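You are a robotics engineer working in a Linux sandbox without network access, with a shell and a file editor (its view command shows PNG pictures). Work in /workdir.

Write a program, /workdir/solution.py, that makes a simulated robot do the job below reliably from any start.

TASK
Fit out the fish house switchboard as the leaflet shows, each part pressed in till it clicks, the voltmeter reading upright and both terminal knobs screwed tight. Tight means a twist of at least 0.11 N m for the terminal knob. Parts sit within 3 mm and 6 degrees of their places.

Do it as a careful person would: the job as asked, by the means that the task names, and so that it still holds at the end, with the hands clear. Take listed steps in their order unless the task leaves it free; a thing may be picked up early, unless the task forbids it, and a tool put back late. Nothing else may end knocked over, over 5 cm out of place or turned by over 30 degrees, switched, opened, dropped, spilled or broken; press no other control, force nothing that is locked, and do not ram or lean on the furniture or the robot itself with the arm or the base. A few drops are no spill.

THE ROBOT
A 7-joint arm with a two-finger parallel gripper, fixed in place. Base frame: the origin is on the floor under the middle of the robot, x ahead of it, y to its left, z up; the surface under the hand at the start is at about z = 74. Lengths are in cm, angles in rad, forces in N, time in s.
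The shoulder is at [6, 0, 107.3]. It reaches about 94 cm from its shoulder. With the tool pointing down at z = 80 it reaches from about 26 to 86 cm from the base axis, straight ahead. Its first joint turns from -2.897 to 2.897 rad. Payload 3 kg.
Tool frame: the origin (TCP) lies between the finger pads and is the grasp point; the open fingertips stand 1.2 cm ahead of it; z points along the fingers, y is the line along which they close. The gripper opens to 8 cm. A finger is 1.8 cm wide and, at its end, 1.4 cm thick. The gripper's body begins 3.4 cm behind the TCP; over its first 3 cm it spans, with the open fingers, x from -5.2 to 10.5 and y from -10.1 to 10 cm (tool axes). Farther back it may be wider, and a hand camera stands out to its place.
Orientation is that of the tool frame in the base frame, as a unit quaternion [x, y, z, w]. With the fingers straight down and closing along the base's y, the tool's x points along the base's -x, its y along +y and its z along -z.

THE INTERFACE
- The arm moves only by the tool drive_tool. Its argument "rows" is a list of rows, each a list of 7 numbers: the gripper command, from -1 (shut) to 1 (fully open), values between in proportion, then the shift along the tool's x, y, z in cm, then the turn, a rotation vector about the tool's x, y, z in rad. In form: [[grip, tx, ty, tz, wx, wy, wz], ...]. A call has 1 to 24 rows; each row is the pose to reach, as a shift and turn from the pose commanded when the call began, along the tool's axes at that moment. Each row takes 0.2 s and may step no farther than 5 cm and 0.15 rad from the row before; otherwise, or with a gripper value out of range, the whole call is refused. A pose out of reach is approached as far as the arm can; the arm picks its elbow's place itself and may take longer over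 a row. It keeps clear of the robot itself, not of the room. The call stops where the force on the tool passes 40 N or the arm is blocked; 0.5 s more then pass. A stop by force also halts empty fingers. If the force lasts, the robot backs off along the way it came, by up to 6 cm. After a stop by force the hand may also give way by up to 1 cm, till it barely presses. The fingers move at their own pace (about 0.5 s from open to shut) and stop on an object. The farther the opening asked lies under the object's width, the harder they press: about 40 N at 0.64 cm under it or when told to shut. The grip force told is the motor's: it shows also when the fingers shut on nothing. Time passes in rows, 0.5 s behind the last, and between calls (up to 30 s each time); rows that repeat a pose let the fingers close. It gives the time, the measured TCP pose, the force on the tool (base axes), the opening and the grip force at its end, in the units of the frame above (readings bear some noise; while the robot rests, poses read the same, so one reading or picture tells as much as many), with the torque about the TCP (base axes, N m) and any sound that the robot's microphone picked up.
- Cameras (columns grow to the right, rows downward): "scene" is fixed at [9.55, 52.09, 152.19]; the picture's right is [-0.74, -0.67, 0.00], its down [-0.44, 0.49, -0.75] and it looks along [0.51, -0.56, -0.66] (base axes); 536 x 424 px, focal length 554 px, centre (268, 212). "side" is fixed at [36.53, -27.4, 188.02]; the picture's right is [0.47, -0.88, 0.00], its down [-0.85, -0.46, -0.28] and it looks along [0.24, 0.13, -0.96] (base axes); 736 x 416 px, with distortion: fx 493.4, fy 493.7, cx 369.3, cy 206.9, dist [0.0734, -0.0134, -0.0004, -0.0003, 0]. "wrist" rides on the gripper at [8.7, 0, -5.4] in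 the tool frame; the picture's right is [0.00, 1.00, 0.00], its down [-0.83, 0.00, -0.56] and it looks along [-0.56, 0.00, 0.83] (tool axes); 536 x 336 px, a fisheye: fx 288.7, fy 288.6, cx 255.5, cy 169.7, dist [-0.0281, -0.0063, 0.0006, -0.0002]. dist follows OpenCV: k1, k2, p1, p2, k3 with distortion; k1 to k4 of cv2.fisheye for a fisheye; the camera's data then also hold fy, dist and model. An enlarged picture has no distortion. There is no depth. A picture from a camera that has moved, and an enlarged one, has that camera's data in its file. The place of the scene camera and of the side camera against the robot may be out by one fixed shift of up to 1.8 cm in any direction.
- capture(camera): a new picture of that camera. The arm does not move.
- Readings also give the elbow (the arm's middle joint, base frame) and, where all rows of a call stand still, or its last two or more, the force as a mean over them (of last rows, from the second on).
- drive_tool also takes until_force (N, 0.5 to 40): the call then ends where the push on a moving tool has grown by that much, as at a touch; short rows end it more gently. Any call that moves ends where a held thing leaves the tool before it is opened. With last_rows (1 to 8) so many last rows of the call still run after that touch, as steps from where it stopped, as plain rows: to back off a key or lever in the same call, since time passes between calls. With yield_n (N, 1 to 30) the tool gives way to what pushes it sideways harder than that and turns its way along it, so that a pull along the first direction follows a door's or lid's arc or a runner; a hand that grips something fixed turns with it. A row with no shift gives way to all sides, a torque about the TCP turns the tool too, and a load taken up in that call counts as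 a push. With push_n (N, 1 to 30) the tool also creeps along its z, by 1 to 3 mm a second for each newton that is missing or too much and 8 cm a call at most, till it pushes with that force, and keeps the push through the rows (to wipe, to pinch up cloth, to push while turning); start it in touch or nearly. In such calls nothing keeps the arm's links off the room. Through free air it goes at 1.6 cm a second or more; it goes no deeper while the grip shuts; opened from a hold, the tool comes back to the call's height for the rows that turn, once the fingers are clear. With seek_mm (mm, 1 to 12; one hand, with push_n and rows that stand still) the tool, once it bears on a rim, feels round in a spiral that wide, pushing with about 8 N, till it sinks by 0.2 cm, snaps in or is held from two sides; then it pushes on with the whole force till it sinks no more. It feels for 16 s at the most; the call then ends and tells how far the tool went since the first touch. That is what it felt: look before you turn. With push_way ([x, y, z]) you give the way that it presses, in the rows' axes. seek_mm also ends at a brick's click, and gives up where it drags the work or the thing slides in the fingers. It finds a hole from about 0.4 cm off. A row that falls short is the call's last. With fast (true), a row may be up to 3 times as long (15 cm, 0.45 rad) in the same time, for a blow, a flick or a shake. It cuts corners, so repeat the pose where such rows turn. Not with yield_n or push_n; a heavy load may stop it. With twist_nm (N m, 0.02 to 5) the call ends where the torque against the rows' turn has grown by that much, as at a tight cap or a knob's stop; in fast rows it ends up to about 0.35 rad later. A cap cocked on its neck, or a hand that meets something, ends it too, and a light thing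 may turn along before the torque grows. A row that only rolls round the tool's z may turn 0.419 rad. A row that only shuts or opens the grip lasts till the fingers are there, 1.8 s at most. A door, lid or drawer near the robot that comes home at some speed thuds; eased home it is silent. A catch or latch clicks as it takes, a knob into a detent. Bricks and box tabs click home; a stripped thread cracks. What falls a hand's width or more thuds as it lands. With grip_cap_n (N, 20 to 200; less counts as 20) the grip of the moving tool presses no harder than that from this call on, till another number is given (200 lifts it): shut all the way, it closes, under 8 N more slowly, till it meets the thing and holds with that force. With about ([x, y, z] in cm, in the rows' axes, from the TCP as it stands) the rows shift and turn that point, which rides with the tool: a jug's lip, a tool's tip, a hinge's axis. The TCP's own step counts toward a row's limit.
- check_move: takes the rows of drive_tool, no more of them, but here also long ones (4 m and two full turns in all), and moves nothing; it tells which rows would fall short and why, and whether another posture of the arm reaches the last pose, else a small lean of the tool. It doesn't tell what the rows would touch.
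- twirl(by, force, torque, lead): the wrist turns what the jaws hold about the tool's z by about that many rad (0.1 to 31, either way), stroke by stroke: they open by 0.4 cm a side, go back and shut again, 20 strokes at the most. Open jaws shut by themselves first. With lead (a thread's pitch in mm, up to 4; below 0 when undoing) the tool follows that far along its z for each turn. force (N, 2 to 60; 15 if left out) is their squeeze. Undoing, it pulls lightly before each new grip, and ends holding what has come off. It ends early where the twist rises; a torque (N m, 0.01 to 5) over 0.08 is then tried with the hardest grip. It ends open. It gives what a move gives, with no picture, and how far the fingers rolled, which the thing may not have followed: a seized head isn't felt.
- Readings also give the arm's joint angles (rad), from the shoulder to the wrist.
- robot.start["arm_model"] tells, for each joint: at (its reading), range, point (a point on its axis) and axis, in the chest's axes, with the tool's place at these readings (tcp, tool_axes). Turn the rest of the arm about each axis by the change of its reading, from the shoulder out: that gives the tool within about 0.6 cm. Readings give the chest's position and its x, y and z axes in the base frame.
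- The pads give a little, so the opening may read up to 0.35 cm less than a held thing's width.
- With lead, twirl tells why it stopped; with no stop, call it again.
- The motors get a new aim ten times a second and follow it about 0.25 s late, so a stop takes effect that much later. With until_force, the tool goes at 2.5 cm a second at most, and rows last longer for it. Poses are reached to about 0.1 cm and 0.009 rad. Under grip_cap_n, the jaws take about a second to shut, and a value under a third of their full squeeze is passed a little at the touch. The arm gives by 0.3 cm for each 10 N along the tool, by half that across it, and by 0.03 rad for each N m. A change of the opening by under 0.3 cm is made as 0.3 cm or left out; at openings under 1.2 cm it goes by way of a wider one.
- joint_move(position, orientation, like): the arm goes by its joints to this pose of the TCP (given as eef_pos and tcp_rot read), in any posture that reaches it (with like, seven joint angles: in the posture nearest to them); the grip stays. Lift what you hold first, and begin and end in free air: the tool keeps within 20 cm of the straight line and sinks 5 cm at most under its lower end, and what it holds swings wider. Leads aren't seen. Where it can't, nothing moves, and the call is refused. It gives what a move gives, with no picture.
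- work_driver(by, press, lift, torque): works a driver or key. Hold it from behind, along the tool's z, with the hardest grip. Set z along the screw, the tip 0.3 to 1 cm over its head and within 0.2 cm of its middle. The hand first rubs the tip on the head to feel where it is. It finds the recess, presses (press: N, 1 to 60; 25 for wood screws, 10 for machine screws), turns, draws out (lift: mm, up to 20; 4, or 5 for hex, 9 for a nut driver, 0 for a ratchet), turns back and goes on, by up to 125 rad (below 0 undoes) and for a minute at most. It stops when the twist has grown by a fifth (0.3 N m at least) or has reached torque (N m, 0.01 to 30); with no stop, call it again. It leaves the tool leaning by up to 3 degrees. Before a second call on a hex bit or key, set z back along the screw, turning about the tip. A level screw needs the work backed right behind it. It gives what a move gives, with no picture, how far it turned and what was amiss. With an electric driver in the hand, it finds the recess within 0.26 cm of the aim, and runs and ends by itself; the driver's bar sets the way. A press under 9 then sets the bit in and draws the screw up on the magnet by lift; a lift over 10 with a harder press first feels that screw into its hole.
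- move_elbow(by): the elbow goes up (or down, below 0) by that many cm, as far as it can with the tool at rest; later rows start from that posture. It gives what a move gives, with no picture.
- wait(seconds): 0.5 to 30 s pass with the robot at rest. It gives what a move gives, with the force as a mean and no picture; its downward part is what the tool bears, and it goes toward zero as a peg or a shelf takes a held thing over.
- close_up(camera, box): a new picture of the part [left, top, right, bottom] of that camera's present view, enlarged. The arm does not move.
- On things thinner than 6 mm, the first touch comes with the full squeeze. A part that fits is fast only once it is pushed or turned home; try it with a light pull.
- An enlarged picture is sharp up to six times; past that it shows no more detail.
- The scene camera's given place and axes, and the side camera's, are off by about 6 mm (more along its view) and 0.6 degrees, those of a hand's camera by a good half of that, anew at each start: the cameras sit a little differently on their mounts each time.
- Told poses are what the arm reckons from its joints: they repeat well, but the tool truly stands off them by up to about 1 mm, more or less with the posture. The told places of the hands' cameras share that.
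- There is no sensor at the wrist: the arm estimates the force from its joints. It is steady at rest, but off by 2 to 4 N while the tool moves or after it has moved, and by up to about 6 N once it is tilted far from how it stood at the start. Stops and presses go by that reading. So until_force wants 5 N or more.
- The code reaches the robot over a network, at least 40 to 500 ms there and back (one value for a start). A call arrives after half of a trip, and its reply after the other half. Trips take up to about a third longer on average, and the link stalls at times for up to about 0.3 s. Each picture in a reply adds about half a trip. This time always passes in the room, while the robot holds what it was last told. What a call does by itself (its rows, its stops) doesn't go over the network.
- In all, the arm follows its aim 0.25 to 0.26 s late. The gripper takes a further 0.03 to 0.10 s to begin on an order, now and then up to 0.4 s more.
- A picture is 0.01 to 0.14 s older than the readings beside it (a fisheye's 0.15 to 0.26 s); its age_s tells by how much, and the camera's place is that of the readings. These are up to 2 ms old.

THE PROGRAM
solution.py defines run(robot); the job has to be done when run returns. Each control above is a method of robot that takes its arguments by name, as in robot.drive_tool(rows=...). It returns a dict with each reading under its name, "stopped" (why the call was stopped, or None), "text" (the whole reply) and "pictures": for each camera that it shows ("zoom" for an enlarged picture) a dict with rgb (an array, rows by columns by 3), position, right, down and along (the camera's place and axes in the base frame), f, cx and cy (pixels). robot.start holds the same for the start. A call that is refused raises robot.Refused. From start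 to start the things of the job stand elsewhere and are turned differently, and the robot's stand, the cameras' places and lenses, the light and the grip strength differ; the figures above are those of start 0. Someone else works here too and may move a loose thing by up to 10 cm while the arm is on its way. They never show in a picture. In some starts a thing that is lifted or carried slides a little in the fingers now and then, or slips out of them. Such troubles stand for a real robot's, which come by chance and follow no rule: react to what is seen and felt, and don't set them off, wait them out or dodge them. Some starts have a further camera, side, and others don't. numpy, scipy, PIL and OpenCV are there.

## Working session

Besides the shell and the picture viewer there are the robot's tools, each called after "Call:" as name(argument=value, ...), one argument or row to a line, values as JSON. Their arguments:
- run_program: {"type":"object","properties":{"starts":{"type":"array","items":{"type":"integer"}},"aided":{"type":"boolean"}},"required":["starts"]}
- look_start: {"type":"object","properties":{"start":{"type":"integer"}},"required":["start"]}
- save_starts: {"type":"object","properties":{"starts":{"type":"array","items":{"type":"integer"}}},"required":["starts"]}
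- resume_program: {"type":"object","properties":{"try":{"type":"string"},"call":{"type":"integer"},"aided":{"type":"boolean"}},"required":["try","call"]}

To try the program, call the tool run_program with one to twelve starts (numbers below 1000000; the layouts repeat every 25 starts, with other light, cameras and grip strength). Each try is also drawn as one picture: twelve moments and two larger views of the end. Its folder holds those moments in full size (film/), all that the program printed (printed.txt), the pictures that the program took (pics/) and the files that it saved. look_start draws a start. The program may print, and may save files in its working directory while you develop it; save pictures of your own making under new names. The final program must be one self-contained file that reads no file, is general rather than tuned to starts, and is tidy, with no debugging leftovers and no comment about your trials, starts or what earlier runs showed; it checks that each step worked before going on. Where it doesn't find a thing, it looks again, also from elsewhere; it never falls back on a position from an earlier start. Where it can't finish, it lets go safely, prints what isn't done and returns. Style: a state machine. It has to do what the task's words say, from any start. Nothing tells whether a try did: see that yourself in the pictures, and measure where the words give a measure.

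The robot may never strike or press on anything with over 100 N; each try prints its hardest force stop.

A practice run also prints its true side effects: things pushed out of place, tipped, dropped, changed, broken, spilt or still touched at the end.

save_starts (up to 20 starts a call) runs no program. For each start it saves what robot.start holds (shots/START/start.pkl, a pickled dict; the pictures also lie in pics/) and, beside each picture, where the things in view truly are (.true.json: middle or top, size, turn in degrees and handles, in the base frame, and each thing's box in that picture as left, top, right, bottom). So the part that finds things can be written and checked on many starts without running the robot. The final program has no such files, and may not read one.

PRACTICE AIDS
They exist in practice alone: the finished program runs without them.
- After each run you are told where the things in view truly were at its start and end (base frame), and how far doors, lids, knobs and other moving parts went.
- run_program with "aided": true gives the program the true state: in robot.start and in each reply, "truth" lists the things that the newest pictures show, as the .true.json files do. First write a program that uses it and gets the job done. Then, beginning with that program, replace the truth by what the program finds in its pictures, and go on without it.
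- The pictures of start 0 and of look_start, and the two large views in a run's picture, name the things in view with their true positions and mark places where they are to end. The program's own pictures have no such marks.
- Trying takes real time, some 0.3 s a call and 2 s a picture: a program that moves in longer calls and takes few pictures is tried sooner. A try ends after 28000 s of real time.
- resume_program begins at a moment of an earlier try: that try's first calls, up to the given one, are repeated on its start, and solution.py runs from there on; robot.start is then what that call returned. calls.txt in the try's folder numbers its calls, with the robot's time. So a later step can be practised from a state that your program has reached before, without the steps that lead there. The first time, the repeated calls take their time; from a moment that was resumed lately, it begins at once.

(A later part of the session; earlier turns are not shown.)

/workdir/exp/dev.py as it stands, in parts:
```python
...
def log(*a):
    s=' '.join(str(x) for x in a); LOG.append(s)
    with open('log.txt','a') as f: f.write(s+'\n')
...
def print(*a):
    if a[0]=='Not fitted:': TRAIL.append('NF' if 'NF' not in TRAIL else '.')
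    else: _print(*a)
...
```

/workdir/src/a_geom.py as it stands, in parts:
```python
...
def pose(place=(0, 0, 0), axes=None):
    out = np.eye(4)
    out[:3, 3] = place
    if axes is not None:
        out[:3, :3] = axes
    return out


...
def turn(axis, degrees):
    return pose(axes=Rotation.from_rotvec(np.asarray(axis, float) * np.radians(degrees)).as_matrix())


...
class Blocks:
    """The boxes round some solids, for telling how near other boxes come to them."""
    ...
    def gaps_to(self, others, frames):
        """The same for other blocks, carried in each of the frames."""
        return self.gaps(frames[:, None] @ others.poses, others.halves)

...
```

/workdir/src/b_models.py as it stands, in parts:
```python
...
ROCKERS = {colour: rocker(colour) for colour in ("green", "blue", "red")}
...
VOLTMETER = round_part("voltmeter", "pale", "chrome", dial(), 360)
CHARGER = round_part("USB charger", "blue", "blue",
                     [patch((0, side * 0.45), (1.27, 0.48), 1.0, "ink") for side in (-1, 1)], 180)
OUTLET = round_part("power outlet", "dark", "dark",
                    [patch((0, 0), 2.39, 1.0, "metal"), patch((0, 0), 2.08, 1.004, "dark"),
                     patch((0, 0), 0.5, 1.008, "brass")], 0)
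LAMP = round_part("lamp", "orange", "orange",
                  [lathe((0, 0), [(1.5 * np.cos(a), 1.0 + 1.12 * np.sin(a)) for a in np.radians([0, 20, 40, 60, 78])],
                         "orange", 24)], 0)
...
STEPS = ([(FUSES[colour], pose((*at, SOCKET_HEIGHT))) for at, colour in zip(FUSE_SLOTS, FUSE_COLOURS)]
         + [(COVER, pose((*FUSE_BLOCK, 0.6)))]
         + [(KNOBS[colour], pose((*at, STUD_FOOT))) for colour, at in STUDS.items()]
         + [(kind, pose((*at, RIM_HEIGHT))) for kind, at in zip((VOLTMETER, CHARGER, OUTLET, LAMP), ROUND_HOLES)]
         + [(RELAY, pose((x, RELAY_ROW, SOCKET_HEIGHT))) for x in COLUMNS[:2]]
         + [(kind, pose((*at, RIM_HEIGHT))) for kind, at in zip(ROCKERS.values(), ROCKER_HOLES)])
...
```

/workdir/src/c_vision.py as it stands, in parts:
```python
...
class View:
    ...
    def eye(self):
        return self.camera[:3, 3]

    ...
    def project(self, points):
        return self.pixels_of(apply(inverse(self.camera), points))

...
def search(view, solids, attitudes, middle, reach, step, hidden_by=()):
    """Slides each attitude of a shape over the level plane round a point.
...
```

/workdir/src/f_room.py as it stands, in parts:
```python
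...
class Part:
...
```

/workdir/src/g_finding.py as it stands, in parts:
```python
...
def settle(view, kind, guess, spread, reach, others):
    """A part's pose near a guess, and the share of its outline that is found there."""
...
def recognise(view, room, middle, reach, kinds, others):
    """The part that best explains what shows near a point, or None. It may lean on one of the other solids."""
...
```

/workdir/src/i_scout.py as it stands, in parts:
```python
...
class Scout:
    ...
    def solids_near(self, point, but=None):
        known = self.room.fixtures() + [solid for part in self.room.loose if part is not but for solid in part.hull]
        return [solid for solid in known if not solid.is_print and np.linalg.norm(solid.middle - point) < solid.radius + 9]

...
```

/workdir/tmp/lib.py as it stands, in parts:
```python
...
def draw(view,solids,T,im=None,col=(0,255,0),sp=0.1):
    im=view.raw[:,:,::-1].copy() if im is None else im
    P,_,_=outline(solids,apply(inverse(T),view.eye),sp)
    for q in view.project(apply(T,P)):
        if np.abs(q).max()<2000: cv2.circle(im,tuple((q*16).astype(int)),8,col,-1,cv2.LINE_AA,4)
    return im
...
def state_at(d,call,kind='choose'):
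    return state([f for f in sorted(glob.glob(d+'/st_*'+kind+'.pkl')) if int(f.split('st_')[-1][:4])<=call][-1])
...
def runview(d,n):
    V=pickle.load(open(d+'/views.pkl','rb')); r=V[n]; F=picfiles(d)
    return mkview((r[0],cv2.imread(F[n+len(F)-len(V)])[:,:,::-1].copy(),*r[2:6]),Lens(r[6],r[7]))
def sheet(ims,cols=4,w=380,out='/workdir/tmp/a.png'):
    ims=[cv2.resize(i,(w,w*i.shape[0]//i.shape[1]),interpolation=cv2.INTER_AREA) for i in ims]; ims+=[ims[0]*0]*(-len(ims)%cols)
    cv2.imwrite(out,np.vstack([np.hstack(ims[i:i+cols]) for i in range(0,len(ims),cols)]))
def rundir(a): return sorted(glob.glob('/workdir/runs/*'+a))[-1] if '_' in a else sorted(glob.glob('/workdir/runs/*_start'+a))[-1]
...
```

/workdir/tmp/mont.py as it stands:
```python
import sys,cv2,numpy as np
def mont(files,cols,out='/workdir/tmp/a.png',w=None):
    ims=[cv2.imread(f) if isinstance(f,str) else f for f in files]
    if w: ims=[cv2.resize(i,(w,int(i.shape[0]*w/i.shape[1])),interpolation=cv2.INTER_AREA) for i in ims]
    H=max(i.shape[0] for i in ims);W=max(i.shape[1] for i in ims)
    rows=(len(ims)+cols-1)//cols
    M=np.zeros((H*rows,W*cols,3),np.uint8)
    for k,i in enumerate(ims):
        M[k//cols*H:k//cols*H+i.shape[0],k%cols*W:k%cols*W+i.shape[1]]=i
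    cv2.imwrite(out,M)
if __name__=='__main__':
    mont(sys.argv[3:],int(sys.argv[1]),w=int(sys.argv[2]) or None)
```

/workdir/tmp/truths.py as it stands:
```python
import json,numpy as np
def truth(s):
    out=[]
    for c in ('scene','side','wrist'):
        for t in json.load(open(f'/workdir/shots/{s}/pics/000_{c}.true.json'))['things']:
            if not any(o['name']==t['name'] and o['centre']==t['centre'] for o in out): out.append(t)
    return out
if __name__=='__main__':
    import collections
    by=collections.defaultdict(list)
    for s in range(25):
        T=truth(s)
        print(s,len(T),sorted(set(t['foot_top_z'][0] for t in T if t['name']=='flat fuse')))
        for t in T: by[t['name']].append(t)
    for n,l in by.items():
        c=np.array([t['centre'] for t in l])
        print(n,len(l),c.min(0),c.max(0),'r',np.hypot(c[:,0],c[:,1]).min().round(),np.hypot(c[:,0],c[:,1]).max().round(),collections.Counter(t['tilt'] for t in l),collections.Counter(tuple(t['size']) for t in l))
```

```bash
cd /workdir && cat src/h_planner.py && sed -n 152,201p src/a_geom.py
```

```text
# ---------------------------------------------------------------- planning

PAD = np.array(list(itertools.product(np.linspace(-PAD_HALF, PAD_HALF, 19), np.linspace(-PAD_HALF, TIP, 22))))
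LOOSE_TILTS, FITTING_TILTS = (0, 6, 12, 18, 24, 32, 44, 47, 50, -6, -12, -24), (0, 8, 16, -8, 24)
SHORTFALLS = (0, 8, 16, 24, 30)
THIN, JAW_PLAY, RELEASE, DRAG = 0.45, 1.3, 0.85, 5.0


@dataclass
class Grasp:
    """A tool pose for taking a part at some spot. Its width is None where the jaws meet the part askew."""
    tool: np.ndarray
    spot: np.ndarray
    width: float
    opening: float
    cost: float


@dataclass
class Transfer:
    """One journey of a part, onto the "board", the "rack" or the "bench" or as a "drag", and how many will follow it."""
    part: Part
    grasp: Grasp
    goal: np.ndarray
    onto: str
    cost: float
    to_follow: int

    @property
    def held(self):
        """The part's pose in the tool's frame."""
        return inverse(self.grasp.tool) @ self.part.pose


def tools_of(grasps):
    return np.reshape([grasp.tool for grasp in grasps], (-1, 4, 4))


def pinch(spot, across, up, tilt, rise, clearance):
    """The tool pose whose pads cover a spot that lies so high over a floor, with their corners clear of that floor."""
    ahead = np.cross(up, across)
    sine, cosine = np.sin(np.radians(tilt)), np.cos(np.radians(tilt))
    heights = PAD @ (sine, -cosine)
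    lift = max(clearance - heights.min(), rise - heights.mean())
    covering = PAD[heights + lift < max(2 * rise, clearance + THIN)]
    place = spot + (lift - rise) * up - (covering @ (cosine, sine)).mean() * ahead
    return pose(place, np.c_[ahead, across, -up]) @ turn(Y, tilt)


def fitting_grasps(part, tilt):
    """Grasps from above that leave free all that goes into the board."""
    return [Grasp(part.pose @ pinch(grip.height * Z, side * grip.axis, Z, tilt, grip.height, grip.height - 0.35),
                  apply(part.pose, grip.height * Z), grip.width, min(grip.width + JAW_PLAY, FULL_OPENING), 0)
            for grip in part.kind.grips if grip.firm for side in (1, -1)]


def loose_grasps(part, yaws=()):
    """Grasps with level jaws: at the part's grips and, askew, across its middle along the given headings."""
    corners, floor = apply(part.pose, part.kind.points), part.floor
    lines = [(part.pose[:3, :3] @ grip.axis, apply(part.pose, grip.height * Z), grip.width) for grip in part.kind.grips]
    lines = [(unit(across * (1, 1, 0)), spot, width) for across, spot, width in lines if abs(across[2]) < 0.14]
    lines += [(turn(Z, yaw)[:3, 0], part.middle, None) for yaw in yaws]
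    grasps = []
    for (across, spot, width), side, tilt in itertools.product(lines, (1, -1), LOOSE_TILTS):
        rise = spot[2] - floor
        span = 2 * np.abs((corners - spot) @ across).max()
        tool = pinch(spot, side * across, Z, tilt, rise, 0 if rise < THIN else 0.2)
        cost = abs(tilt) / 25 + (0 if width else 4 + 3 * span / part.kind.radius)
        if span < FULL_OPENING - 0.5:
            grasps.append(Grasp(tool, spot, width, min(span + JAW_PLAY, FULL_OPENING), cost))
    return grasps


def scant_grasps(part, grasps):
    """The grasps with less play in the jaws, and shifted every way in which the pads' rims still catch the part."""
    floor, top = part.floor, apply(part.pose, part.kind.points)[:, 2].max()
    can_rise = top - floor > 1.4 and not (part.kind.is_round and 25 < part.slant < 155)
    heights = np.arange(floor + 0.025, top, 0.05)
    scant = []
    for grasp, rise in itertools.product(grasps, (0, 1) if can_rise else (0,)):
        lifted = raised(grasp.tool, rise * (top - 0.8 - FINGER_BLOCKS.lowest(grasp.tool[None])[0]))
        ahead, line = np.cross(Z, lifted[:3, 1]), grasp.spot * (1, 1, 0) + np.outer(heights, Z)
        for shift in np.arange(-1.25, 1.3, 0.25):
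            on_pad = (line - lifted[:3, 3] - shift * ahead) @ lifted[:3, :3]
            covered = 0.05 * ((np.abs(on_pad[:, 0]) < PAD_HALF - 0.1) & (np.abs(on_pad[:, 2]) < TIP - 0.05)).sum()
            if covered >= min(0.5, 0.45 * (top - floor)):
                scant.append(Grasp(pose(shift * ahead) @ lifted, grasp.spot, None if rise else grasp.width,
                                   grasp.opening - JAW_PLAY / 2, grasp.cost + 4 * abs(shift) + rise))
    return scant


def turned_over(part, grasp, slant, height):
    """The part, turned about the jaws' line to a slant and set on z = 0; None if the hand would hit a floor that much lower.

    A squat part, or one that is laid down, may be let go short of that slant and of the floor: it topples the rest of the way.
    """
    across, axis = grasp.tool[:3, 1], part.pose[:3, 2]
    whole = wrapped(slant - np.degrees(np.arctan2(np.cross(Z, axis) @ across, axis[2])))
    topples = slant != 0 or part.kind.family in ("knob", "cover")
    for short in SHORTFALLS if topples else SHORTFALLS[:1]:
        attitude = part.kind.settled(turn(across, whole - np.sign(whole) * short) @ pose(axes=part.pose[:3, :3]))
        tool = (attitude @ inverse(part.pose) @ grasp.tool)[None]
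        fall = max(0, -FINGER_BLOCKS.lowest(tool)[0] - height)
        if fall < (0.4 if topples else 0.05) and BODY_BLOCKS.lowest(tool)[0] + height + fall > 0.2 * topples:
            return raised(attitude, fall)
    return None


class Planner:
    """Works out a part's next journey.

    An upright part is fitted. One that lies is first stood up, a fuse in the rack, and one on its head is
    first laid down. A part that can't be taken in the way that this needs is first shifted to a better spot.
    """

    def __init__(self, pilot):
        self.pilot, self.room = pilot, pilot.room
        self.failed, self.tried, self.taken = [], [], []

    def next_journey(self, parts, seat):
        """The journey that brings one of the parts nearest to the seat, or None."""
        plans = [plan for plan in (self.plan(part, seat) for part in parts) if plan]
        if plans:
            return min(plans, key=lambda plan: 20 * plan.to_follow + plan.cost)
        shifts = (self.shifting(part, self.room.obstacles([part])) for part in parts)
        drags = (self.dragging(part, self.room.obstacles([part])) for part in parts if not self.room.is_on_rack(part))
        resorts = itertools.chain(drags, shifts) if len(self.tried) % 3 == 2 else itertools.chain(shifts, drags)
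        return self.clearing(parts, seat) or next(filter(None, resorts), None)

    def plan(self, part, seat, without=()):
        """The part's next journey, with the likeliest sort of grasp that serves, or None."""
        world = self.room.obstacles([part, *without])
        if part.slant < 25:
            tilts = FITTING_TILTS[:1] if part.kind.family == "knob" else FITTING_TILTS
            choices = (self.fittings(part, seat, tilt, world) for tilt in tilts)
        else:
            choices = (self.turnings(part, self.grasps(part, scant), world) for scant in (False, True))
        for onward in filter(None, choices):
            for best in self.best_grasps(part, [t.grasp for t in onward], world, [t.cost for t in onward]):
                return onward[best]
            shift = None if self.room.is_in_slot(part) else self.shifting(part, world, onward)
            if shift:
                return shift
        return None

    def clearing(self, parts, seat):
        """A journey that takes another part out of the way of one of these."""
        for part in parts:
            spots = [part.middle] + [self.room.rack[:3, 3]] * (part.kind.family == "fuse")
            others = sorted((other for other in self.room.loose if other is not part),
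                            key=lambda other: np.linalg.norm(np.subtract(spots, other.middle), axis=1).min())[:6]
            for count in range(1, len(others) + 1):
                wanted = self.plan(part, seat, others[:count])
                if wanted:
                    poses = (wanted.grasp.tool, wanted.goal @ inverse(wanted.held))
                    kept = [solid for tool in poses for solid in moved(HAND_BODY + fingers(wanted.grasp.opening), tool)]
                    kept = Blocks(kept)
                    for other in sorted(others[:count], key=lambda other: kept.gaps_to(Blocks(other.kind.hull), other.pose[None])):
                        transfer = self.shifting(other, self.room.obstacles([other]), kept_free=kept)
                        if transfer:
                            return transfer
        return None

    def reachable(self, tools, gaps, costs, world, wanted=1):
        """The indices of the cheapest few poses that have room for the hand and that the arm gets to from above."""
        order = np.argsort(costs + 2 * np.maximum(1.2 - gaps, 0))
        order, found = order[((gaps > 0.15) & self.pilot.arm.within_span(tools))[order]], []
        for batch in np.array_split(order, len(order) // 80 + 1) if len(order) else []:
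            both = np.concatenate([tools[batch], self.pilot.hover(tools[batch])])
            found += list(batch[self.pilot.arm_fits(both, world).reshape(2, -1).all(0)])
            if len(found) >= wanted:
                break
        return found[:wanted]

    def grasps(self, part, scant, yaws=()):
        """The loose grasps in which the hand keeps clear of the part itself and of what it rests on."""
        grasps = loose_grasps(part, yaws)
        grasps = scant_grasps(part, grasps) if scant else grasps
        tools, openings = tools_of(grasps), [grasp.opening for grasp in grasps]
        itself = Blocks(part.solids)
        gaps = np.where(np.less(openings, FULL_OPENING), itself.gaps_to(BODY_BLOCKS, tools),
                        self.pilot.hand_gaps(tools, openings, itself))
        gaps = np.minimum(gaps, BODY_BLOCKS.lowest(tools) - part.floor)
        return [grasp for grasp, gap in zip(grasps, gaps) if gap > 0.18]

    def best_grasps(self, part, grasps, world, costs, wanted=1, spare=0.15):
        """The indices of the cheapest few grasps that can be made where the part is."""
        if not grasps:
            return []
        tools, openings = tools_of(grasps), [grasp.opening for grasp in grasps]
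        lift = pose(0.45 * Z * (part.floor > self.room.bench + 0.5))
        gaps = self.pilot.hand_gaps(lift @ tools, openings, world) + 0.05 - spare
        return self.reachable(tools, gaps, self.with_failures(tools, costs), world, wanted)

    def with_failures(self, tools, costs):
        """The costs of some poses, with those of getting there and of being like a pose that has failed."""
        costs = np.array(costs) + self.pilot.efforts(tools)
        for tool in self.failed:
            unlike = (np.abs(tools - tool)[:, :3] / (1, 1, 1, 5)).max((1, 2))
            costs += 6 * (unlike < 0.3) + 6 * (unlike < 0.05)
        return costs

    def fittings(self, part, seat, tilt, world):
        """All grasps of that tilt with which the upright part could be put on its seat."""
        goals = np.array([seat @ turn(Z, yaw) for yaw in range(0, 360, part.kind.repeat or 45)])
        options = []
        for grasp in fitting_grasps(part, tilt):
            tools = goals @ inverse(part.pose) @ grasp.tool
            gaps = self.pilot.hand_gaps(pose(0.3 * Z) @ tools, grasp.width + RELEASE, world)
            costs = self.pilot.efforts(tools, grasp.tool) + np.maximum(0.8 - gaps, 0) + abs(tilt)
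            options += [Transfer(part, grasp, goals[i], "board", costs[i], 0)
                        for i in self.reachable(tools, gaps, costs, world)]
        return options

    def turnings(self, part, grasps, world):
        """Those of the grasps with which the part could be stood up or, from its head, laid down."""
        kind, options = part.kind, []
        slants = [0] if part.slant < 135 else np.multiply((1, -1), angle_between(kind.rests[1][:3, 2], Z))
        for grasp, slant in itertools.product(grasps, slants):
            into_rack = kind.family == "fuse" and slant == 0
            attitude = turned_over(part, grasp, slant, (RACK_HEIGHT - kind.depth) * into_rack)
            if attitude is None:
                continue
            option = (self.placing(part, grasp, self.rack_goals(part), "rack", world, 0.6) if into_rack
                      else self.placing(part, grasp, self.bench_goals(kind, attitude, world), "bench", world))
            if option:
                on_edge = kind.family == "fuse" and abs(attitude[2, 0]) > 0.7
                option.cost += grasp.cost + abs(abs(slant) - angle_between(attitude[:3, 2], Z)) / 5 + 10 * on_edge
                options.append(option)
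        return options

    def shifting(self, part, world, onward=(), kept_free=None):
        """A journey over the bench, to a spot where one of the onward journeys can begin."""
        goals = self.bench_goals(part.kind, part.kind.settled(pose(axes=part.pose[:3, :3])), world)
        if kept_free:
            goals = goals[kept_free.gaps_to(Blocks(part.kind.hull), goals) > 2]
        if onward:
            good = set()
            for transfer in sorted(onward, key=lambda transfer: transfer.cost)[::len(onward) // 4 + 1]:
                tools = goals @ inverse(transfer.held)
                gaps = np.minimum(world.gaps_to(BODY_BLOCKS, tools), world.gaps_to(FINGER_BLOCKS, tools) - 1) - 1.3
                good.update(self.reachable(tools, gaps, self.detours(part, goals), world, 60))
            goals = goals[sorted(good)]
        for scant in (False, True) if len(goals) else ():
            grasps = self.grasps(part, scant, heading(self.room.board[:3, 0]) + np.arange(0, 180, 10))
            for i in self.best_grasps(part, grasps, world, [grasp.cost for grasp in grasps], 8, 0 if scant else 0.15):
                transfer = self.placing(part, grasps[i], goals, "bench", world)
                if transfer:
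                    transfer.to_follow = 1 + scant + max([0] + [other.to_follow for other in onward])
                    return transfer
        return None

    def dragging(self, part, world):
        """A pull with the shut fingertips on top of a part that the jaws can't take, to where it has more room.

        It goes toward the part's foot if it can, so that one that stands on a narrow side topples the right way.
        """
        shape, shares = Blocks(part.kind.solids), np.linspace(0, 1, 6)
        paths = np.array([[pose(share * DRAG * turn(Z, yaw)[:3, 0]) for share in shares] for yaw in range(0, 360, 15)])
        places = (paths @ raised(part.pose, 0.25)).reshape(-1, 4, 4)
        gaps = world.gaps_to(shape, places).reshape(len(paths), -1)
        over_holes = self.room.holes().gaps_to(shape, places).reshape(len(paths), -1)[:, -1] < 0
        far = np.linalg.norm((paths[:, -1] @ part.pose)[:, :2, 3] - self.pilot.arm.shoulder[:2], axis=1) - 70
        costs = np.maximum(far, 0) / 2 + 6 * over_holes - gaps.sum(1) + paths[:, -1, :3, 3] @ part.pose[:3, 2] / 2
        top = np.r_[part.middle[:2], apply(part.pose, part.kind.points)[:, 2].max()]
        shifts = [0 * X] + [part.kind.radius / 2 * turn(Z, yaw)[:3, 0] for yaw in range(0, 360, 45)]
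        tools, efforts = [], []
        for yaw, tilt, shift in itertools.product(range(0, 360, 15), (0, 15, 30, 45, -15), shifts):
            tool = leaning((0, 0, 0), yaw, tilt)
            tools.append(pose(top + shift - apply(tool, (-np.sign(tilt) * PAD_HALF, 0, TIP))) @ tool)
            efforts.append(abs(tilt) / 5 + 8 * np.linalg.norm(shift) / part.kind.radius)
        tools = np.array(tools)
        for way in [way for way in np.argsort(costs) if gaps[way].min() > min(gaps[way, 0], 0.2) - 0.05][:6]:
            along = (paths[way, :, None] @ tools).reshape(-1, 4, 4)
            room_for_hand = self.pilot.hand_gaps(along, 0, world).reshape(len(shares), -1).min(0)
            for i in self.reachable(tools, room_for_hand, self.with_failures(tools, efforts), world, 8):
                if self.pilot.arm_fits(paths[way, 1:] @ tools[i], world).all():
                    return Transfer(part, Grasp(tools[i], top, None, 0, 0), paths[way, -1] @ part.pose, "drag", 0, 3)
        return None

    def putting_back(self, transfer, held):
        """The journey to a free spot of the bench for a part in the jaws, turned as it was taken."""
        part, world = transfer.part, self.room.obstacles()
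        attitude = pose(axes=transfer.grasp.tool[:3, :3] @ held[:3, :3])
        part = Part(part.kind, pose(self.pilot.hand.aim[:3, 3]) @ attitude)
        grasp = Grasp(part.pose @ inverse(held), part.middle, transfer.grasp.width, transfer.grasp.opening, 0)
        return self.placing(part, grasp, self.bench_goals(part.kind, part.kind.settled(attitude), world), "bench", world, 0.4)

    def rack_goals(self, part):
        goals = [self.room.rack @ pose((*slot, 0)) @ turn(Z, yaw) for slot in RACK_SLOTS for yaw in (0, 180)]
        return np.reshape([goal for goal in goals if all(np.linalg.norm(other.middle - goal[:3, 3]) > 3
                                                         for other in self.room.loose if other is not part)], (-1, 4, 4))

    def bench_goals(self, kind, attitude, world):
        """Poses in free spots of the bench, at a handy distance from the arm and away from the bench's edge."""
        spots = poses_from([self.room.on_bench(x, y) for x in range(-52, 53, 4) for y in range(-33, 12, 4)], np.eye(3))
        distances = np.linalg.norm(spots[:, :2, 3] - self.pilot.arm.shoulder[:2], axis=1)
        free = (distances > 43) & (distances < 72) & (world.gaps(spots[:, None], [kind.radius] * 3) > 2)
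        for place in self.taken:
            free &= np.linalg.norm(spots[:, :3, 3] - place, axis=1) > 14
        spots = spots[free]
        return (spots[:, None] @ np.array([turn(Z, yaw) @ attitude for yaw in range(0, 360, 30)])).reshape(-1, 4, 4)

    def detours(self, part, goals):
        """What each goal costs for being out of the way, too near the arm to be taken from above, or tried before."""
        places = (part.middle, self.room.board[:3, 3], self.pilot.arm.shoulder, *self.tried)
        there, onward, out, *tried = (np.linalg.norm((goals[:, :3, 3] - place)[:, :2], axis=1) for place in places)
        return (there + onward) / 20 + np.maximum(50 - out, 0) + sum(5 * (distance < 6) for distance in tried)

    def placing(self, part, grasp, goals, onto, world, short=0.0):
        """The journey to the best of the goals, or None. The hand may stop short of them by some height."""
        if not len(goals):
            return None
        tools = pose(short * Z) @ goals @ inverse(part.pose) @ grasp.tool
        gaps = self.pilot.hand_gaps(tools, grasp.opening, world) - 0.1
        costs = self.pilot.efforts(tools, grasp.tool) + self.detours(part, goals)
        for i in self.reachable(tools, gaps, costs, world):
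            return Transfer(part, grasp, goals[i], onto, costs[i] + 2 * max(1.2 - gaps[i], 0), 1 + (part.slant > 135))
        return None
def moved(solids, transform, paint=None):
    return [solid.moved(transform, paint) for solid in solids]


def cast(solids, origin, rays):
    """For each ray, the index of the first solid that it meets (or -1) and the distance."""
    depths = np.array([solid.hit(origin, rays) for solid in solids])
    depth = depths.min(0)
    return np.where(np.isfinite(depth), depths.argmin(0), -1), depth


FAR = 3.0


class Blocks:
    """The boxes round some solids, for telling how near other boxes come to them."""

    def __init__(self, solids, grown=0.0):
        solids = [solid for solid in solids if not solid.is_print]
        low, high = (np.array([end(solid.points @ solid.axes, 0) for solid in solids]) for end in (np.min, np.max))
        self.axes, self.middles = np.array([solid.axes for solid in solids]), (low + high) / 2
        self.halves = (high - low) / 2 + grown
        self.poses = poses_from((self.axes @ self.middles[:, :, None])[:, :, 0], self.axes)

    def gaps(self, poses, halves):
        """For each row of boxes, a lower bound of its distance from the nearest block, FAR at the most."""
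        count, each = poses.shape[:2]
        poses, halves = poses.reshape(-1, 4, 4), np.broadcast_to(halves, (count, each, 3)).reshape(-1, 3)
        offsets = (poses[:, :3, 3] @ np.hstack(self.axes)).reshape(-1, len(self.middles), 3) - self.middles
        near = (np.abs(offsets) - self.halves).max(2) < np.linalg.norm(halves, axis=1)[:, None] + FAR
        theirs, mine = np.nonzero(near)
        own = poses[theirs, :3, :3].transpose(0, 2, 1) @ self.axes[mine]
        ways = unit(np.concatenate([np.broadcast_to(np.eye(3), own.shape), own]
                                   + [np.cross(axis, own) + 1e-6 * axis for axis in np.eye(3)], 1))
        apart = (np.abs(ways @ offsets[theirs, mine, :, None]) - np.abs(ways) @ self.halves[mine, :, None]
                 - np.abs(ways @ own.transpose(0, 2, 1)) @ halves[theirs, :, None])
        gaps = np.full(count, FAR)
        np.minimum.at(gaps, theirs // each, apart.max((1, 2)))
        return gaps

    def gaps_to(self, others, frames):
        """The same for other blocks, carried in each of the frames."""
        return self.gaps(frames[:, None] @ others.poses, others.halves)

    def lowest(self, frames):
        """The height of the lowest corner, with the blocks carried in each of the frames."""
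        ups = (frames[:, None] @ self.poses)[:, :, 2]
        return (ups[:, :, 3] - (np.abs(ups[:, :, :3]) * self.halves).sum(2)).min(1)
```

```bash
cd /workdir/tmp && grep -h "recognise at" -B1 ../runs/041_start57/log.txt | grep -A1 "look v" | grep -v "^--" | paste - - | awk 'NR>0' | grep None | cut -c1-110 | sed -n '1,400p' | awk '{print $3}' | tr '\n' ' ' | cut -c1-900; echo; for s in 50 51 53 54 57 59; do echo $s; cat ../runs/041_start$s/printed.txt | head -2 | cut -c1-700; done; cat ../exp/drop2.py
```

```text
v19 v30 v31 v93 v95 v97 v98 v100 v101 v103 v104 v106 v111 v112 v114 v116 v119 v122 v124 v128 v133 v135 v136 v138 v140 v151 v161 v163 v164 v166 v167 v169 v171 v173 v175 v184 v186 v187 v190 v191 v192 v195 v200 v206 v208 v210 v212 v214 v216 v219 v221 v226 v228 v243 v252 v253 v255 v256 v263 v265 v267 v269 v271 v273 v275 v283 v287 v304 v306 v315 v316 v318 v319 v321 v322 v330 v332 v334 v336 v338 v340 v343 v344 v346 v347 v379 v383 v387 v415 v419 v423 v427 v436 v447 v448 v502 

50
3[1]2[2]3D209 RECOVER>SURVEY@209 2[3]2[4]2D321 RECOVER>SURVEY@321 1[5]APPROACH>SURVEY@370 1D388 RECOVER>SURVEY@388 1[6]1TW11 [7]1D465 RECOVER>SURVEY@465 1SET_DOWN>SURVEY@491 2TW18 [8]1D563 RECOVER>SURVEY@563 2[9]3D771 RECOVER>SURVEY@771 1[10]3D847 RECOVER>SURVEY@847 1[11]3D920 RECOVER>SURVEY@920 1[12]3D996 RECOVER>SURVEY@996 1[13]2D1055 RECOVER>SURVEY@1055 1[14]2[15]8DRAG>SURVEY@1290 3STAND_IN_RACK>PUT_BACK@1361 1SET_DOWN>SURVEY@1370 1STAND_IN_RACK>PUT_BACK@1405 1SET_DOWN>SURVEY@1415 1STAND_IN_RACK>PUT_BACK@1450 1SET_DOWN>SURVEY@1459 1STAND_IN_RACK>PUT_BACK@1494 1SET_DOWN>SURVEY@1503 1STAND_IN_RACK>PUT_BACK@1538 1SET_DOWN>SURVEY@1547 CHOOSE>FINISH@1552 SKIP:red fuse GRASP>SURVEY@1560 GRASP>S
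calls 2401 pics 340 t 3895.4 cpu 186 real 3668
51
3[1]3[2]4D242 RECOVER>SURVEY@242 1APPROACH>SURVEY@272 3[3]2[4]1D456 RECOVER>SURVEY@456 1[5]2D524 RECOVER>SURVEY@524 1CARRY>RECOVER@542 RECOVER>SURVEY@542 1CARRY>RECOVER@563 RECOVER>SURVEY@563 1CARRY>PUT_BACK@584 1CARRY>RECOVER@586 RECOVER>SURVEY@586 1CARRY>PUT_BACK@607 1CARRY>RECOVER@609 RECOVER>SURVEY@609 1CARRY>PUT_BACK@630 1CARRY>RECOVER@632 RECOVER>SURVEY@632 1CARRY>PUT_BACK@653 1CARRY>RECOVER@655 RECOVER>SURVEY@655 1[6]2D723 RECOVER>SURVEY@723 CHOOSE>FINISH@1320 SKIP:voltmeter 1D1334 RECOVER>SURVEY@1334 CHOOSE>FINISH@1972 SKIP:USB charger 1[7]3D2044 RECOVER>SURVEY@2044 2[8]2[9]3D2190 RECOVER>SURVEY@2190 1[10]3[11]3D2317 RECOVER>SURVEY@2317 1SET_DOWN>SURVEY@2346 1[12]3D2420 RECOVER>SURVE
calls 3327 pics 1174 t 4305.8 cpu 545 real 4281
53
3[1]2[2]3[3]1D222 RECOVER>SURVEY@222 1[4]1D264 RECOVER>SURVEY@264 1[5]1D316 RECOVER>SURVEY@316 1CARRY>PUT_BACK@333 1CARRY>RECOVER@335 RECOVER>SURVEY@335 1CARRY>PUT_BACK@354 2[6]2D415 RECOVER>SURVEY@415 CHOOSE>FINISH@831 SKIP:voltmeter 2TW12 [7]APPROACH>SURVEY@878 1D896 RECOVER>SURVEY@896 CHOOSE>FINISH@1347 SKIP:power outlet 3D1396 RECOVER>SURVEY@1396 2[8]2D1475 RECOVER>SURVEY@1475 1[9]3D1553 RECOVER>SURVEY@1553 1[10]2[11]3D1667 RECOVER>SURVEY@1667 APPROACH>SURVEY@1679 1INSERT>PUT_BACK@1725 1SET_DOWN>SURVEY@1732 1[12]3[13]4DRAG>SURVEY@1905 GRASP>SURVEY@1921 APPROACH>SURVEY@1931 APPROACH>SURVEY@1947 APPROACH>SURVEY@1957 GRASP>SURVEY@1970 GRASP>SURVEY@1983 GRASP>SURVEY@1996 GRASP>SURVEY@2012 GR
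calls 2377 pics 711 t 3268.4 cpu 352 real 3300
54
3[1]3D167 RECOVER>SURVEY@167 1[2]2[3]1[4]1[5]2D312 RECOVER>SURVEY@312 1CARRY>PUT_BACK@329 1CARRY>RECOVER@331 RECOVER>SURVEY@331 1CARRY>PUT_BACK@348 1CARRY>RECOVER@350 RECOVER>SURVEY@350 1CARRY>RECOVER@367 RECOVER>SURVEY@367 1CARRY>PUT_BACK@384 1CARRY>RECOVER@386 RECOVER>SURVEY@386 1CARRY>PUT_BACK@403 1CARRY>RECOVER@405 RECOVER>SURVEY@405 1CARRY>PUT_BACK@422 1CARRY>RECOVER@424 RECOVER>SURVEY@424 1CARRY>PUT_BACK@441 1CARRY>RECOVER@443 RECOVER>SURVEY@443 1CARRY>PUT_BACK@460 1CARRY>RECOVER@462 RECOVER>FINISH@462 SKIP:black knob 1TW16 [6]2D523 RECOVER>SURVEY@523 1TW-8 [7]1D575 RECOVER>SURVEY@575 1[8]3D657 RECOVER>SURVEY@657 2[9]2CARRY>RECOVER@738 RECOVER>SURVEY@738 2[10]3D829 RECOVER>SURVEY@829 1
calls 1939 pics 420 t 2584.1 cpu 222 real 2640
57
3D108 RECOVER>SURVEY@108 1PRESS>PRESS_ON_TOP@136 [1]3D195 RECOVER>SURVEY@195 1[2]3D271 RECOVER>SURVEY@271 4[3]2D387 RECOVER>SURVEY@387 1[4]1[5]1D459 RECOVER>SURVEY@459 1ALIGN>PUT_BACK@480 2[6]1TW-9 [7]2D576 RECOVER>SURVEY@576 2TW-13 [8]1D741 RECOVER>SURVEY@741 2[9]2D826 RECOVER>SURVEY@826 CHOOSE>FINISH@1241 SKIP:lamp 2D1273 RECOVER>SURVEY@1273 1[10]3[11]2[12]2D1428 RECOVER>SURVEY@1428 1[13]3D1508 RECOVER>SURVEY@1508 APPROACH>SURVEY@1524 APPROACH>SURVEY@1537 3[14]12DRAG>SURVEY@1836 APPROACH>SURVEY@1846 APPROACH>SURVEY@1856 GRASP>SURVEY@1869 GRASP>SURVEY@1882 GRASP>SURVEY@1898 GRASP>SURVEY@1911 CHOOSE>FINISH@1917 SKIP:red fuse 2CARRY>RECOVER@1949 RECOVER>SURVEY@1949 2CARRY>RECOVER@1983 RECOVER
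calls 2672 pics 527 t 3787.2 cpu 265 real 3664
59
3D119 RECOVER>SURVEY@119 1[1]3[2]3D260 RECOVER>SURVEY@260 2[3]2[4]1D355 RECOVER>SURVEY@355 1[5]1[6]1TW8 [7]1TW13 [8]2D515 RECOVER>SURVEY@515 1[9]2[10]2[11]3D676 RECOVER>SURVEY@676 1[12]2D733 RECOVER>SURVEY@733 1[13]3D813 RECOVER>SURVEY@813 1[14]3D888 RECOVER>SURVEY@888 1[15]3DRAG>SURVEY@983 3DRAG>SURVEY@1051 3DRAG>SURVEY@1120 8DRAG>SURVEY@1289 CHOOSE>FINISH@1294 SKIP:red fuse 3DRAG>SURVEY@1358 4DRAG>SURVEY@1454 GRASP>SURVEY@1470 GRASP>SURVEY@1486 APPROACH>SURVEY@1496 APPROACH>SURVEY@1506 APPROACH>SURVEY@1545 APPROACH>SURVEY@1558 GRASP>SURVEY@1571 APPROACH>SURVEY@1663 APPROACH>SURVEY@1672 APPROACH>SURVEY@1696 APPROACH>SURVEY@1706 CHOOSE>FINISH@1712 SKIP:yellow fuse 2STAND_IN_RACK>PUT_BACK@174
calls 2091 pics 399 t 3456.7 cpu 219 real 3248

# ---- practice only: open the jaws right over the seat, and twist round parts
DROP=0.6; DROPPED=set(); RNG=[None]
_align=Job.align
def align_(j):
    hand,t=j.hand,j.transfer; key=len(j.room.fitted)+SKIPPED[0]; rng=RNG[0]
    if key in DROPPED or rng.random()>DROP:
        out=_align(j)
        if out is State.INSERT and j.kind.is_round and j.kind.repeat and ('tw',key) not in DROPPED:
            DROPPED.add(('tw',key)); a=rng.choice([-1,1])*rng.uniform(4,20); TRAIL.append('TW%.0f'%a)
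            j.seated=about(j.seated,apply(j.held,(0,0,0)),[0,0,0,0,0,np.radians(a)])
        return out
    DROPPED.add(key)
    hand.move(raised(hand.aim,rng.uniform(-1.6,2)))
    hand.set_jaws(min(8,t.grasp.opening)); j.held=None
    log('  DROP c%d'%DEV['calls'],j.kind.name,hand.pose[:3,3],hand.reply.get('heard','')); TRAIL.append('D%d'%DEV['calls'])
    return State.RECOVER
Job.align=align_
SKIPPED=[0]
_run=Job.run
def jrun(j,state=State.FIND_BOARD):
    RNG[0]=np.random.default_rng(int(abs(j.hand.joints@[1e5,2e5,3e5,4e5,5e5,6e5,7e5]))+int(j.robot.start['pictures']['wrist']['rgb'].sum()))
    while True:
        _run(j,state)
        if j.room is None or len(j.room.fitted)>=len(STEPS) or SKIPPED[0]>=3: break
        TRAIL[:]=[t for t in TRAIL if t not in('NF','.')]+['SKIP:'+STEPS[len(j.room.fitted)][0].name]
        del STEPS[len(j.room.fitted)]; SKIPPED[0]+=1; j.journeys=j.searches=0; j.scout.leads=[]; state=State.CHOOSE
Job.run=jrun
```

```bash
cd /workdir/tmp && cat > tumb.py <<'E'
from lib import *
import re
C=[('041_start51',723,1320,VOLTMETER,(69.7,19.0,79.5)),('041_start51',1334,1972,CHARGER,(69.2,14,79.5)),('041_start51',2420,3000,ROCKERS['red'],(57.7,8.1,79.1)),
('041_start53',415,831,VOLTMETER,(69.3,24.2,79.5)),('041_start53',896,1347,OUTLET,(69.7,12.5,79.5)),('041_start54',829,1500,ROCKERS['red'],(57.2,-24.6,79.5)),('041_start57',826,1241,LAMP,(68.5,.8,80.3))]
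def cases(n=4,only=None):
    for k,(r,a,b,kind,tr) in enumerate(C):
        if only and k not in only: continue
        d=rundir(r); L=open(d+'/log.txt').read(); got=[]
        drop=[int(m[1]) for m in re.finditer(r'DROP c(\d+) '+kind.name,L)]
        a=drop[-1] if drop else a
        for m in re.finditer(r'c(\d+) look v(\d+) \[(.*?)\] 8\n',L):
            c=int(m[1]); p=np.array(m[3].split(),float)
            if a<=c<=a+420 and np.abs((p-tr)[:2]).max()<6.5: got.append((c,int(m[2]),p))
        for c,v,p in got[:n]:
            j=state_at(d,c,'*'); room=j.room
            room.open_seats=lambda k,room=room:[room.board@s for o,s in STEPS if o.family==k.family and not any(np.linalg.norm((f.pose-room.board@s)[:3,3])<1 for f in room.fitted)]
            yield k,v,runview(d,v),j,p,kind,np.array(tr)
if __name__=='__main__':
    ims=[]
    for k,v,V,j,p,kind,tr in cases(only=[int(a) for a in sys.argv[1:]]):
        t=time.time(); part=recognise(V,j.room,p,6,[kind],j.scout.solids_near(p)); im=V.raw[:,:,::-1].copy()
        print(k,v,kind.name,'off',(p-tr)[:2],None if part is None else (part.middle-tr,round(part.slant)),'%.1f'%(time.time()-t))
        im=draw(V,kind.solids,part.pose,im) if part else im
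        q=np.clip(V.project(tr).astype(int),90,446); ims.append(im[q[1]-90:q[1]+90,q[0]-90:q[0]+90])
    sheet(ims,8,180)
E
FIRST=3 OMP_NUM_THREADS=1 python tumb.py
```

```text
0 168 voltmeter off [-1.16 -0.95] (array([ 0.03, -0.04,  0.06]), 61) 1.3
0 209 voltmeter off [-1.16 -0.95] None 1.7
0 309 voltmeter off [-1.16 -0.95] None 1.7
1 467 USB charger off [-0.66  4.05] (array([ 0.05,  0.01, -0.01]), 54) 0.7
1 469 USB charger off [-0.66 -5.95] (array([ 0.08, -0.09,  0.07]), 55) 0.9
1 515 USB charger off [-0.66  4.05] (array([ 0.04, -0.04, -0.01]), 54) 0.7
1 517 USB charger off [-0.66 -5.95] (array([ 0.05, -0.1 ,  0.06]), 55) 0.8
2 827 red rocker off [ 1.84 -0.05] (array([0.04, 0.1 , 0.39]), 13) 1.0
2 864 red rocker off [ 1.84 -0.05] (array([ 0.06, -0.01,  0.39]), 12) 1.2
2 974 red rocker off [ 1.84 -0.05] (array([0.05, 0.07, 0.39]), 14) 1.0
3 81 voltmeter off [-0.77 -1.16] None 1.7
3 123 voltmeter off [-0.77 -1.16] None 1.8
3 199 voltmeter off [-0.77 -1.16] None 1.7
3 270 voltmeter off [-0.77 -1.16] None 1.7
4 302 power outlet off [-1.17  0.54] (array([0.12, 0.03, 0.02]), 54) 0.9
4 383 power outlet off [-1.17  0.54] (array([ 0.09, -0.02,  0.03]), 54) 0.9
4 458 power outlet off [-1.17  0.54] (array([ 0.08, -0.01,  0.03]), 54) 0.9
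5 155 red rocker off [ 1.14 -1.28] None 0.5
5 218 red rocker off [ 1.14 -1.28] None 0.6
6 167 lamp off [-0.07 -2.8 ] None 0.3
6 214 lamp off [-0.07 -2.8 ] None 0.3
6 271 lamp off [-0.07 -2.8 ] None 0.3
6 338 lamp off [-0.07 -2.8 ] None 0.3
```

View /workdir/tmp/a.png

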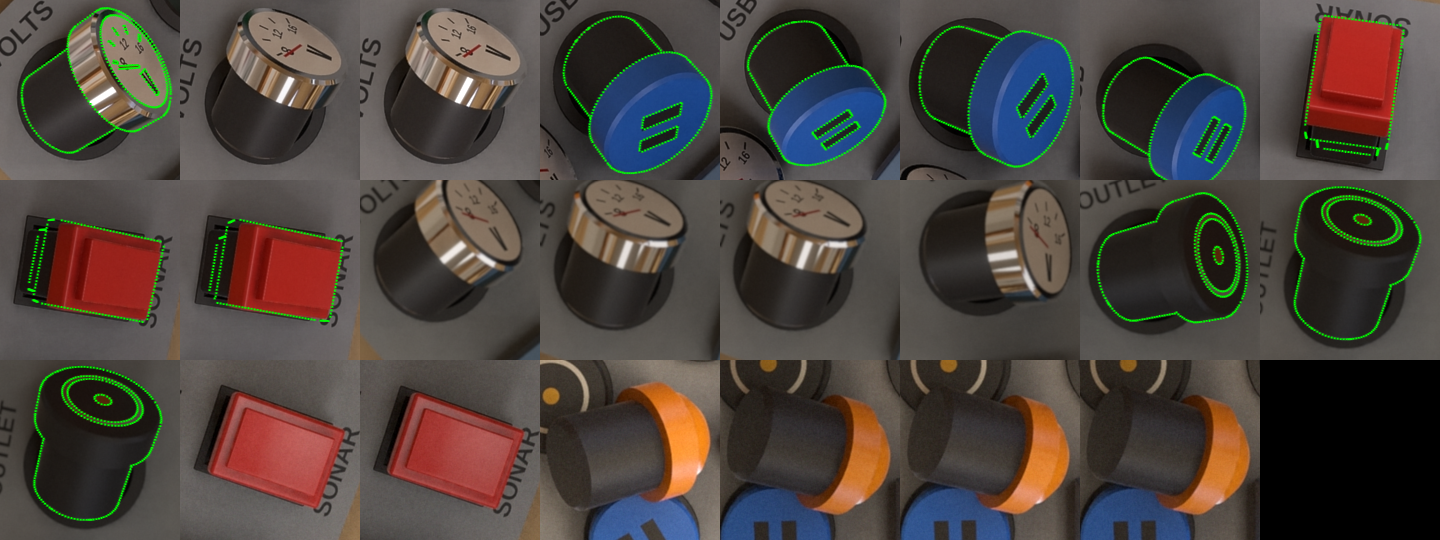

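```bash
cd /workdir/tmp && cat > tumb2.py <<'E'
from tumb import *
def tumbled_matches(view, kind, middle, reach, others):
    centre = middle + 0.8*kind.radius * Z
    for slant, roll in itertools.product((25, 55, 85, 115, 150), (0,) if kind.is_round else (0, 90)):
        attitudes = [pose(centre[2] * Z) @ turn(Z, yaw) @ turn(Y, slant) @ turn(Z, roll) @ pose(-kind.middle) for yaw in range(0, 360, 15)]
        ms=search(view, kind.solids, attitudes, centre, reach, kind.radius / 18, others)
        yield from sorted(ms,key=lambda m:-m.score)[:2]
ims=[]
for k,v,V,j,p,kind,tr in cases(2,only=[int(a) for a in sys.argv[1:]]):
    others=j.scout.solids_near(p); t=time.time()
    M=sorted(tumbled_matches(V,kind,p,6,[]),key=lambda m:-m.score)[:4]; print(k,v,kind.name,'%.1f'%(time.time()-t))
    for m in M:
        T,s=settle(V,kind,m.pose,[.5,.5,1,.3,.3,.2],.5,others); P=Part(kind,T); P0=Part(kind,m.pose)
        print('   %.1f %.2f sl%.0f'%(m.score,m.share,P0.slant),(P0.middle-tr).round(1),'-> sl%.0f s%.2f'%(P.slant,s),(P.middle-tr).round(1),'gap %.2f'%Blocks(others).gaps_to(Blocks(P.hull), np.eye(4)[None])[0])
        im=draw(V,kind.solids,T); q=np.clip(V.project(tr).astype(int),90,446); ims.append(im[q[1]-90:q[1]+90,q[0]-90:q[0]+90])
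sheet(ims,8,150)
E
FIRST=3 OMP_NUM_THREADS=1 python tumb2.py 0 3 5 6
```

```text
0 168 voltmeter 0.1
   16.5 0.89 sl55 [0.1 0.  0.7] -> sl64 s0.74 [-0.   0.   0.7] gap -0.82
   16.3 0.87 sl55 [ 0.1 -0.1  0.7] -> sl64 s0.74 [-0.   0.   0.7] gap -0.82
   15.3 0.80 sl25 [-0.1 -0.7  0.7] -> sl28 s0.31 [-0.6 -0.7 -0.9] gap -2.41
   15.3 0.79 sl25 [ 0.2 -0.7  0.7] -> sl16 s0.36 [ 0.2 -0.8 -0.6] gap -1.70
0 209 voltmeter 0.1
   16.6 0.89 sl55 [0.1 0.  0.7] -> sl64 s0.74 [-0.   0.   0.7] gap -0.84
   16.1 0.86 sl55 [0.1 0.  0.7] -> sl64 s0.74 [-0.   0.   0.7] gap -0.84
   15.7 0.81 sl25 [-0.1 -0.8  0.7] -> sl33 s0.31 [-0.6 -1.  -0. ] gap -1.60
   15.6 0.82 sl25 [-0.1 -0.7  0.7] -> sl28 s0.36 [-0.6 -0.8 -0.9] gap -2.33
3 81 voltmeter 0.1
   16.5 0.88 sl55 [ 0.6 -0.2  0.7] -> sl61 s0.46 [ 0.6 -0.2  0.6] gap -0.81
   16.0 0.86 sl55 [ 0.7 -3.1  0.7] -> sl65 s0.51 [ 0.6 -3.4  0.3] gap -1.40
   15.4 0.80 sl25 [ 0.9 -0.7  0.7] -> sl37 s0.44 [ 0.7 -0.2 -0.3] gap -1.91
   15.3 0.79 sl25 [ 0.6 -0.9  0.7] -> sl42 s0.43 [ 0.3 -0.3 -1.2] gap -2.96
3 123 voltmeter 0.1
   16.6 0.88 sl55 [ 0.6 -0.2  0.7] -> sl61 s0.43 [ 0.6 -0.2  0.5] gap -1.46
   16.2 0.87 sl55 [ 0.7 -0.3  0.7] -> sl63 s0.75 [ 0.5 -0.2  0.5] gap -1.17
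   15.7 0.81 sl25 [ 0.6 -0.9  0.7] -> sl41 s0.42 [ 0.4 -0.3 -0.9] gap -2.64
   15.6 0.81 sl25 [ 0.9 -0.7  0.7] -> sl37 s0.45 [ 0.6 -0.3 -0.3] gap -1.89
5 155 red rocker 0.2
   11.8 0.82 sl25 [ 0.2 -0.3  0.7] -> sl20 s0.88 [ 0.1 -0.2  0.5] gap -2.44
   11.1 0.78 sl25 [-0.4  0.2  0.7] -> sl32 s0.82 [-0.3  0.2  0.4] gap -2.44
   10.1 0.63 sl25 [-0.4 -0.2  0.7] -> sl11 s0.00 [-0.2 -0.1  0. ] gap -2.57
   10.1 0.65 sl25 [0.  0.2 0.7] -> sl22 s0.63 [0.2 0.2 0.3] gap -2.67
5 218 red rocker 0.2
   12.2 0.84 sl25 [ 0.2 -0.2  0.7] -> sl20 s0.74 [ 0.  -0.3  0.5] gap -2.43
   11.4 0.81 sl25 [-0.4  0.2  0.7] -> sl29 s0.69 [-0.4  0.2  0.5] gap -2.43
   11.2 0.72 sl25 [-0.2 -0.2  0.7] -> sl22 s0.72 [-0.2 -0.2  0.4] gap -2.71
   11.2 0.64 sl55 [-0.6 -0.5  0.7] -> sl56 s0.10 [-0.4 -0.5  0.4] gap -2.75
6 167 lamp 0.1
   16.7 0.81 sl115 [-0.1 -0.1 -0. ] -> sl114 s0.89 [-0.1 -0.1  0.1] gap -0.98
   15.8 0.78 sl115 [-0.1 -0.1 -0. ] -> sl114 s0.91 [-0.1 -0.1  0.1] gap -0.80
   14.7 0.77 sl150 [ 0.2 -0.1 -0. ] -> sl114 s0.90 [-0.1 -0.1  0.1] gap -0.80
   14.5 0.76 sl150 [ 0.2 -0.3 -0. ] -> sl114 s0.89 [-0.1 -0.1  0.1] gap -0.98
6 214 lamp 0.1
   18.6 0.90 sl115 [-0.1 -0.1 -0. ] -> sl113 s0.91 [-0.1 -0.   0.1] gap -0.97
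   17.5 0.87 sl115 [-0.1 -0.  -0. ] -> sl113 s0.91 [-0.1 -0.   0.1] gap -0.77
   16.3 0.86 sl150 [ 0.2 -0.1 -0. ] -> sl113 s0.91 [-0.1 -0.   0.1] gap -0.77
   16.2 0.85 sl150 [ 0.2 -0.1 -0. ] -> sl113 s0.92 [-0.1 -0.   0.1] gap -0.97
```

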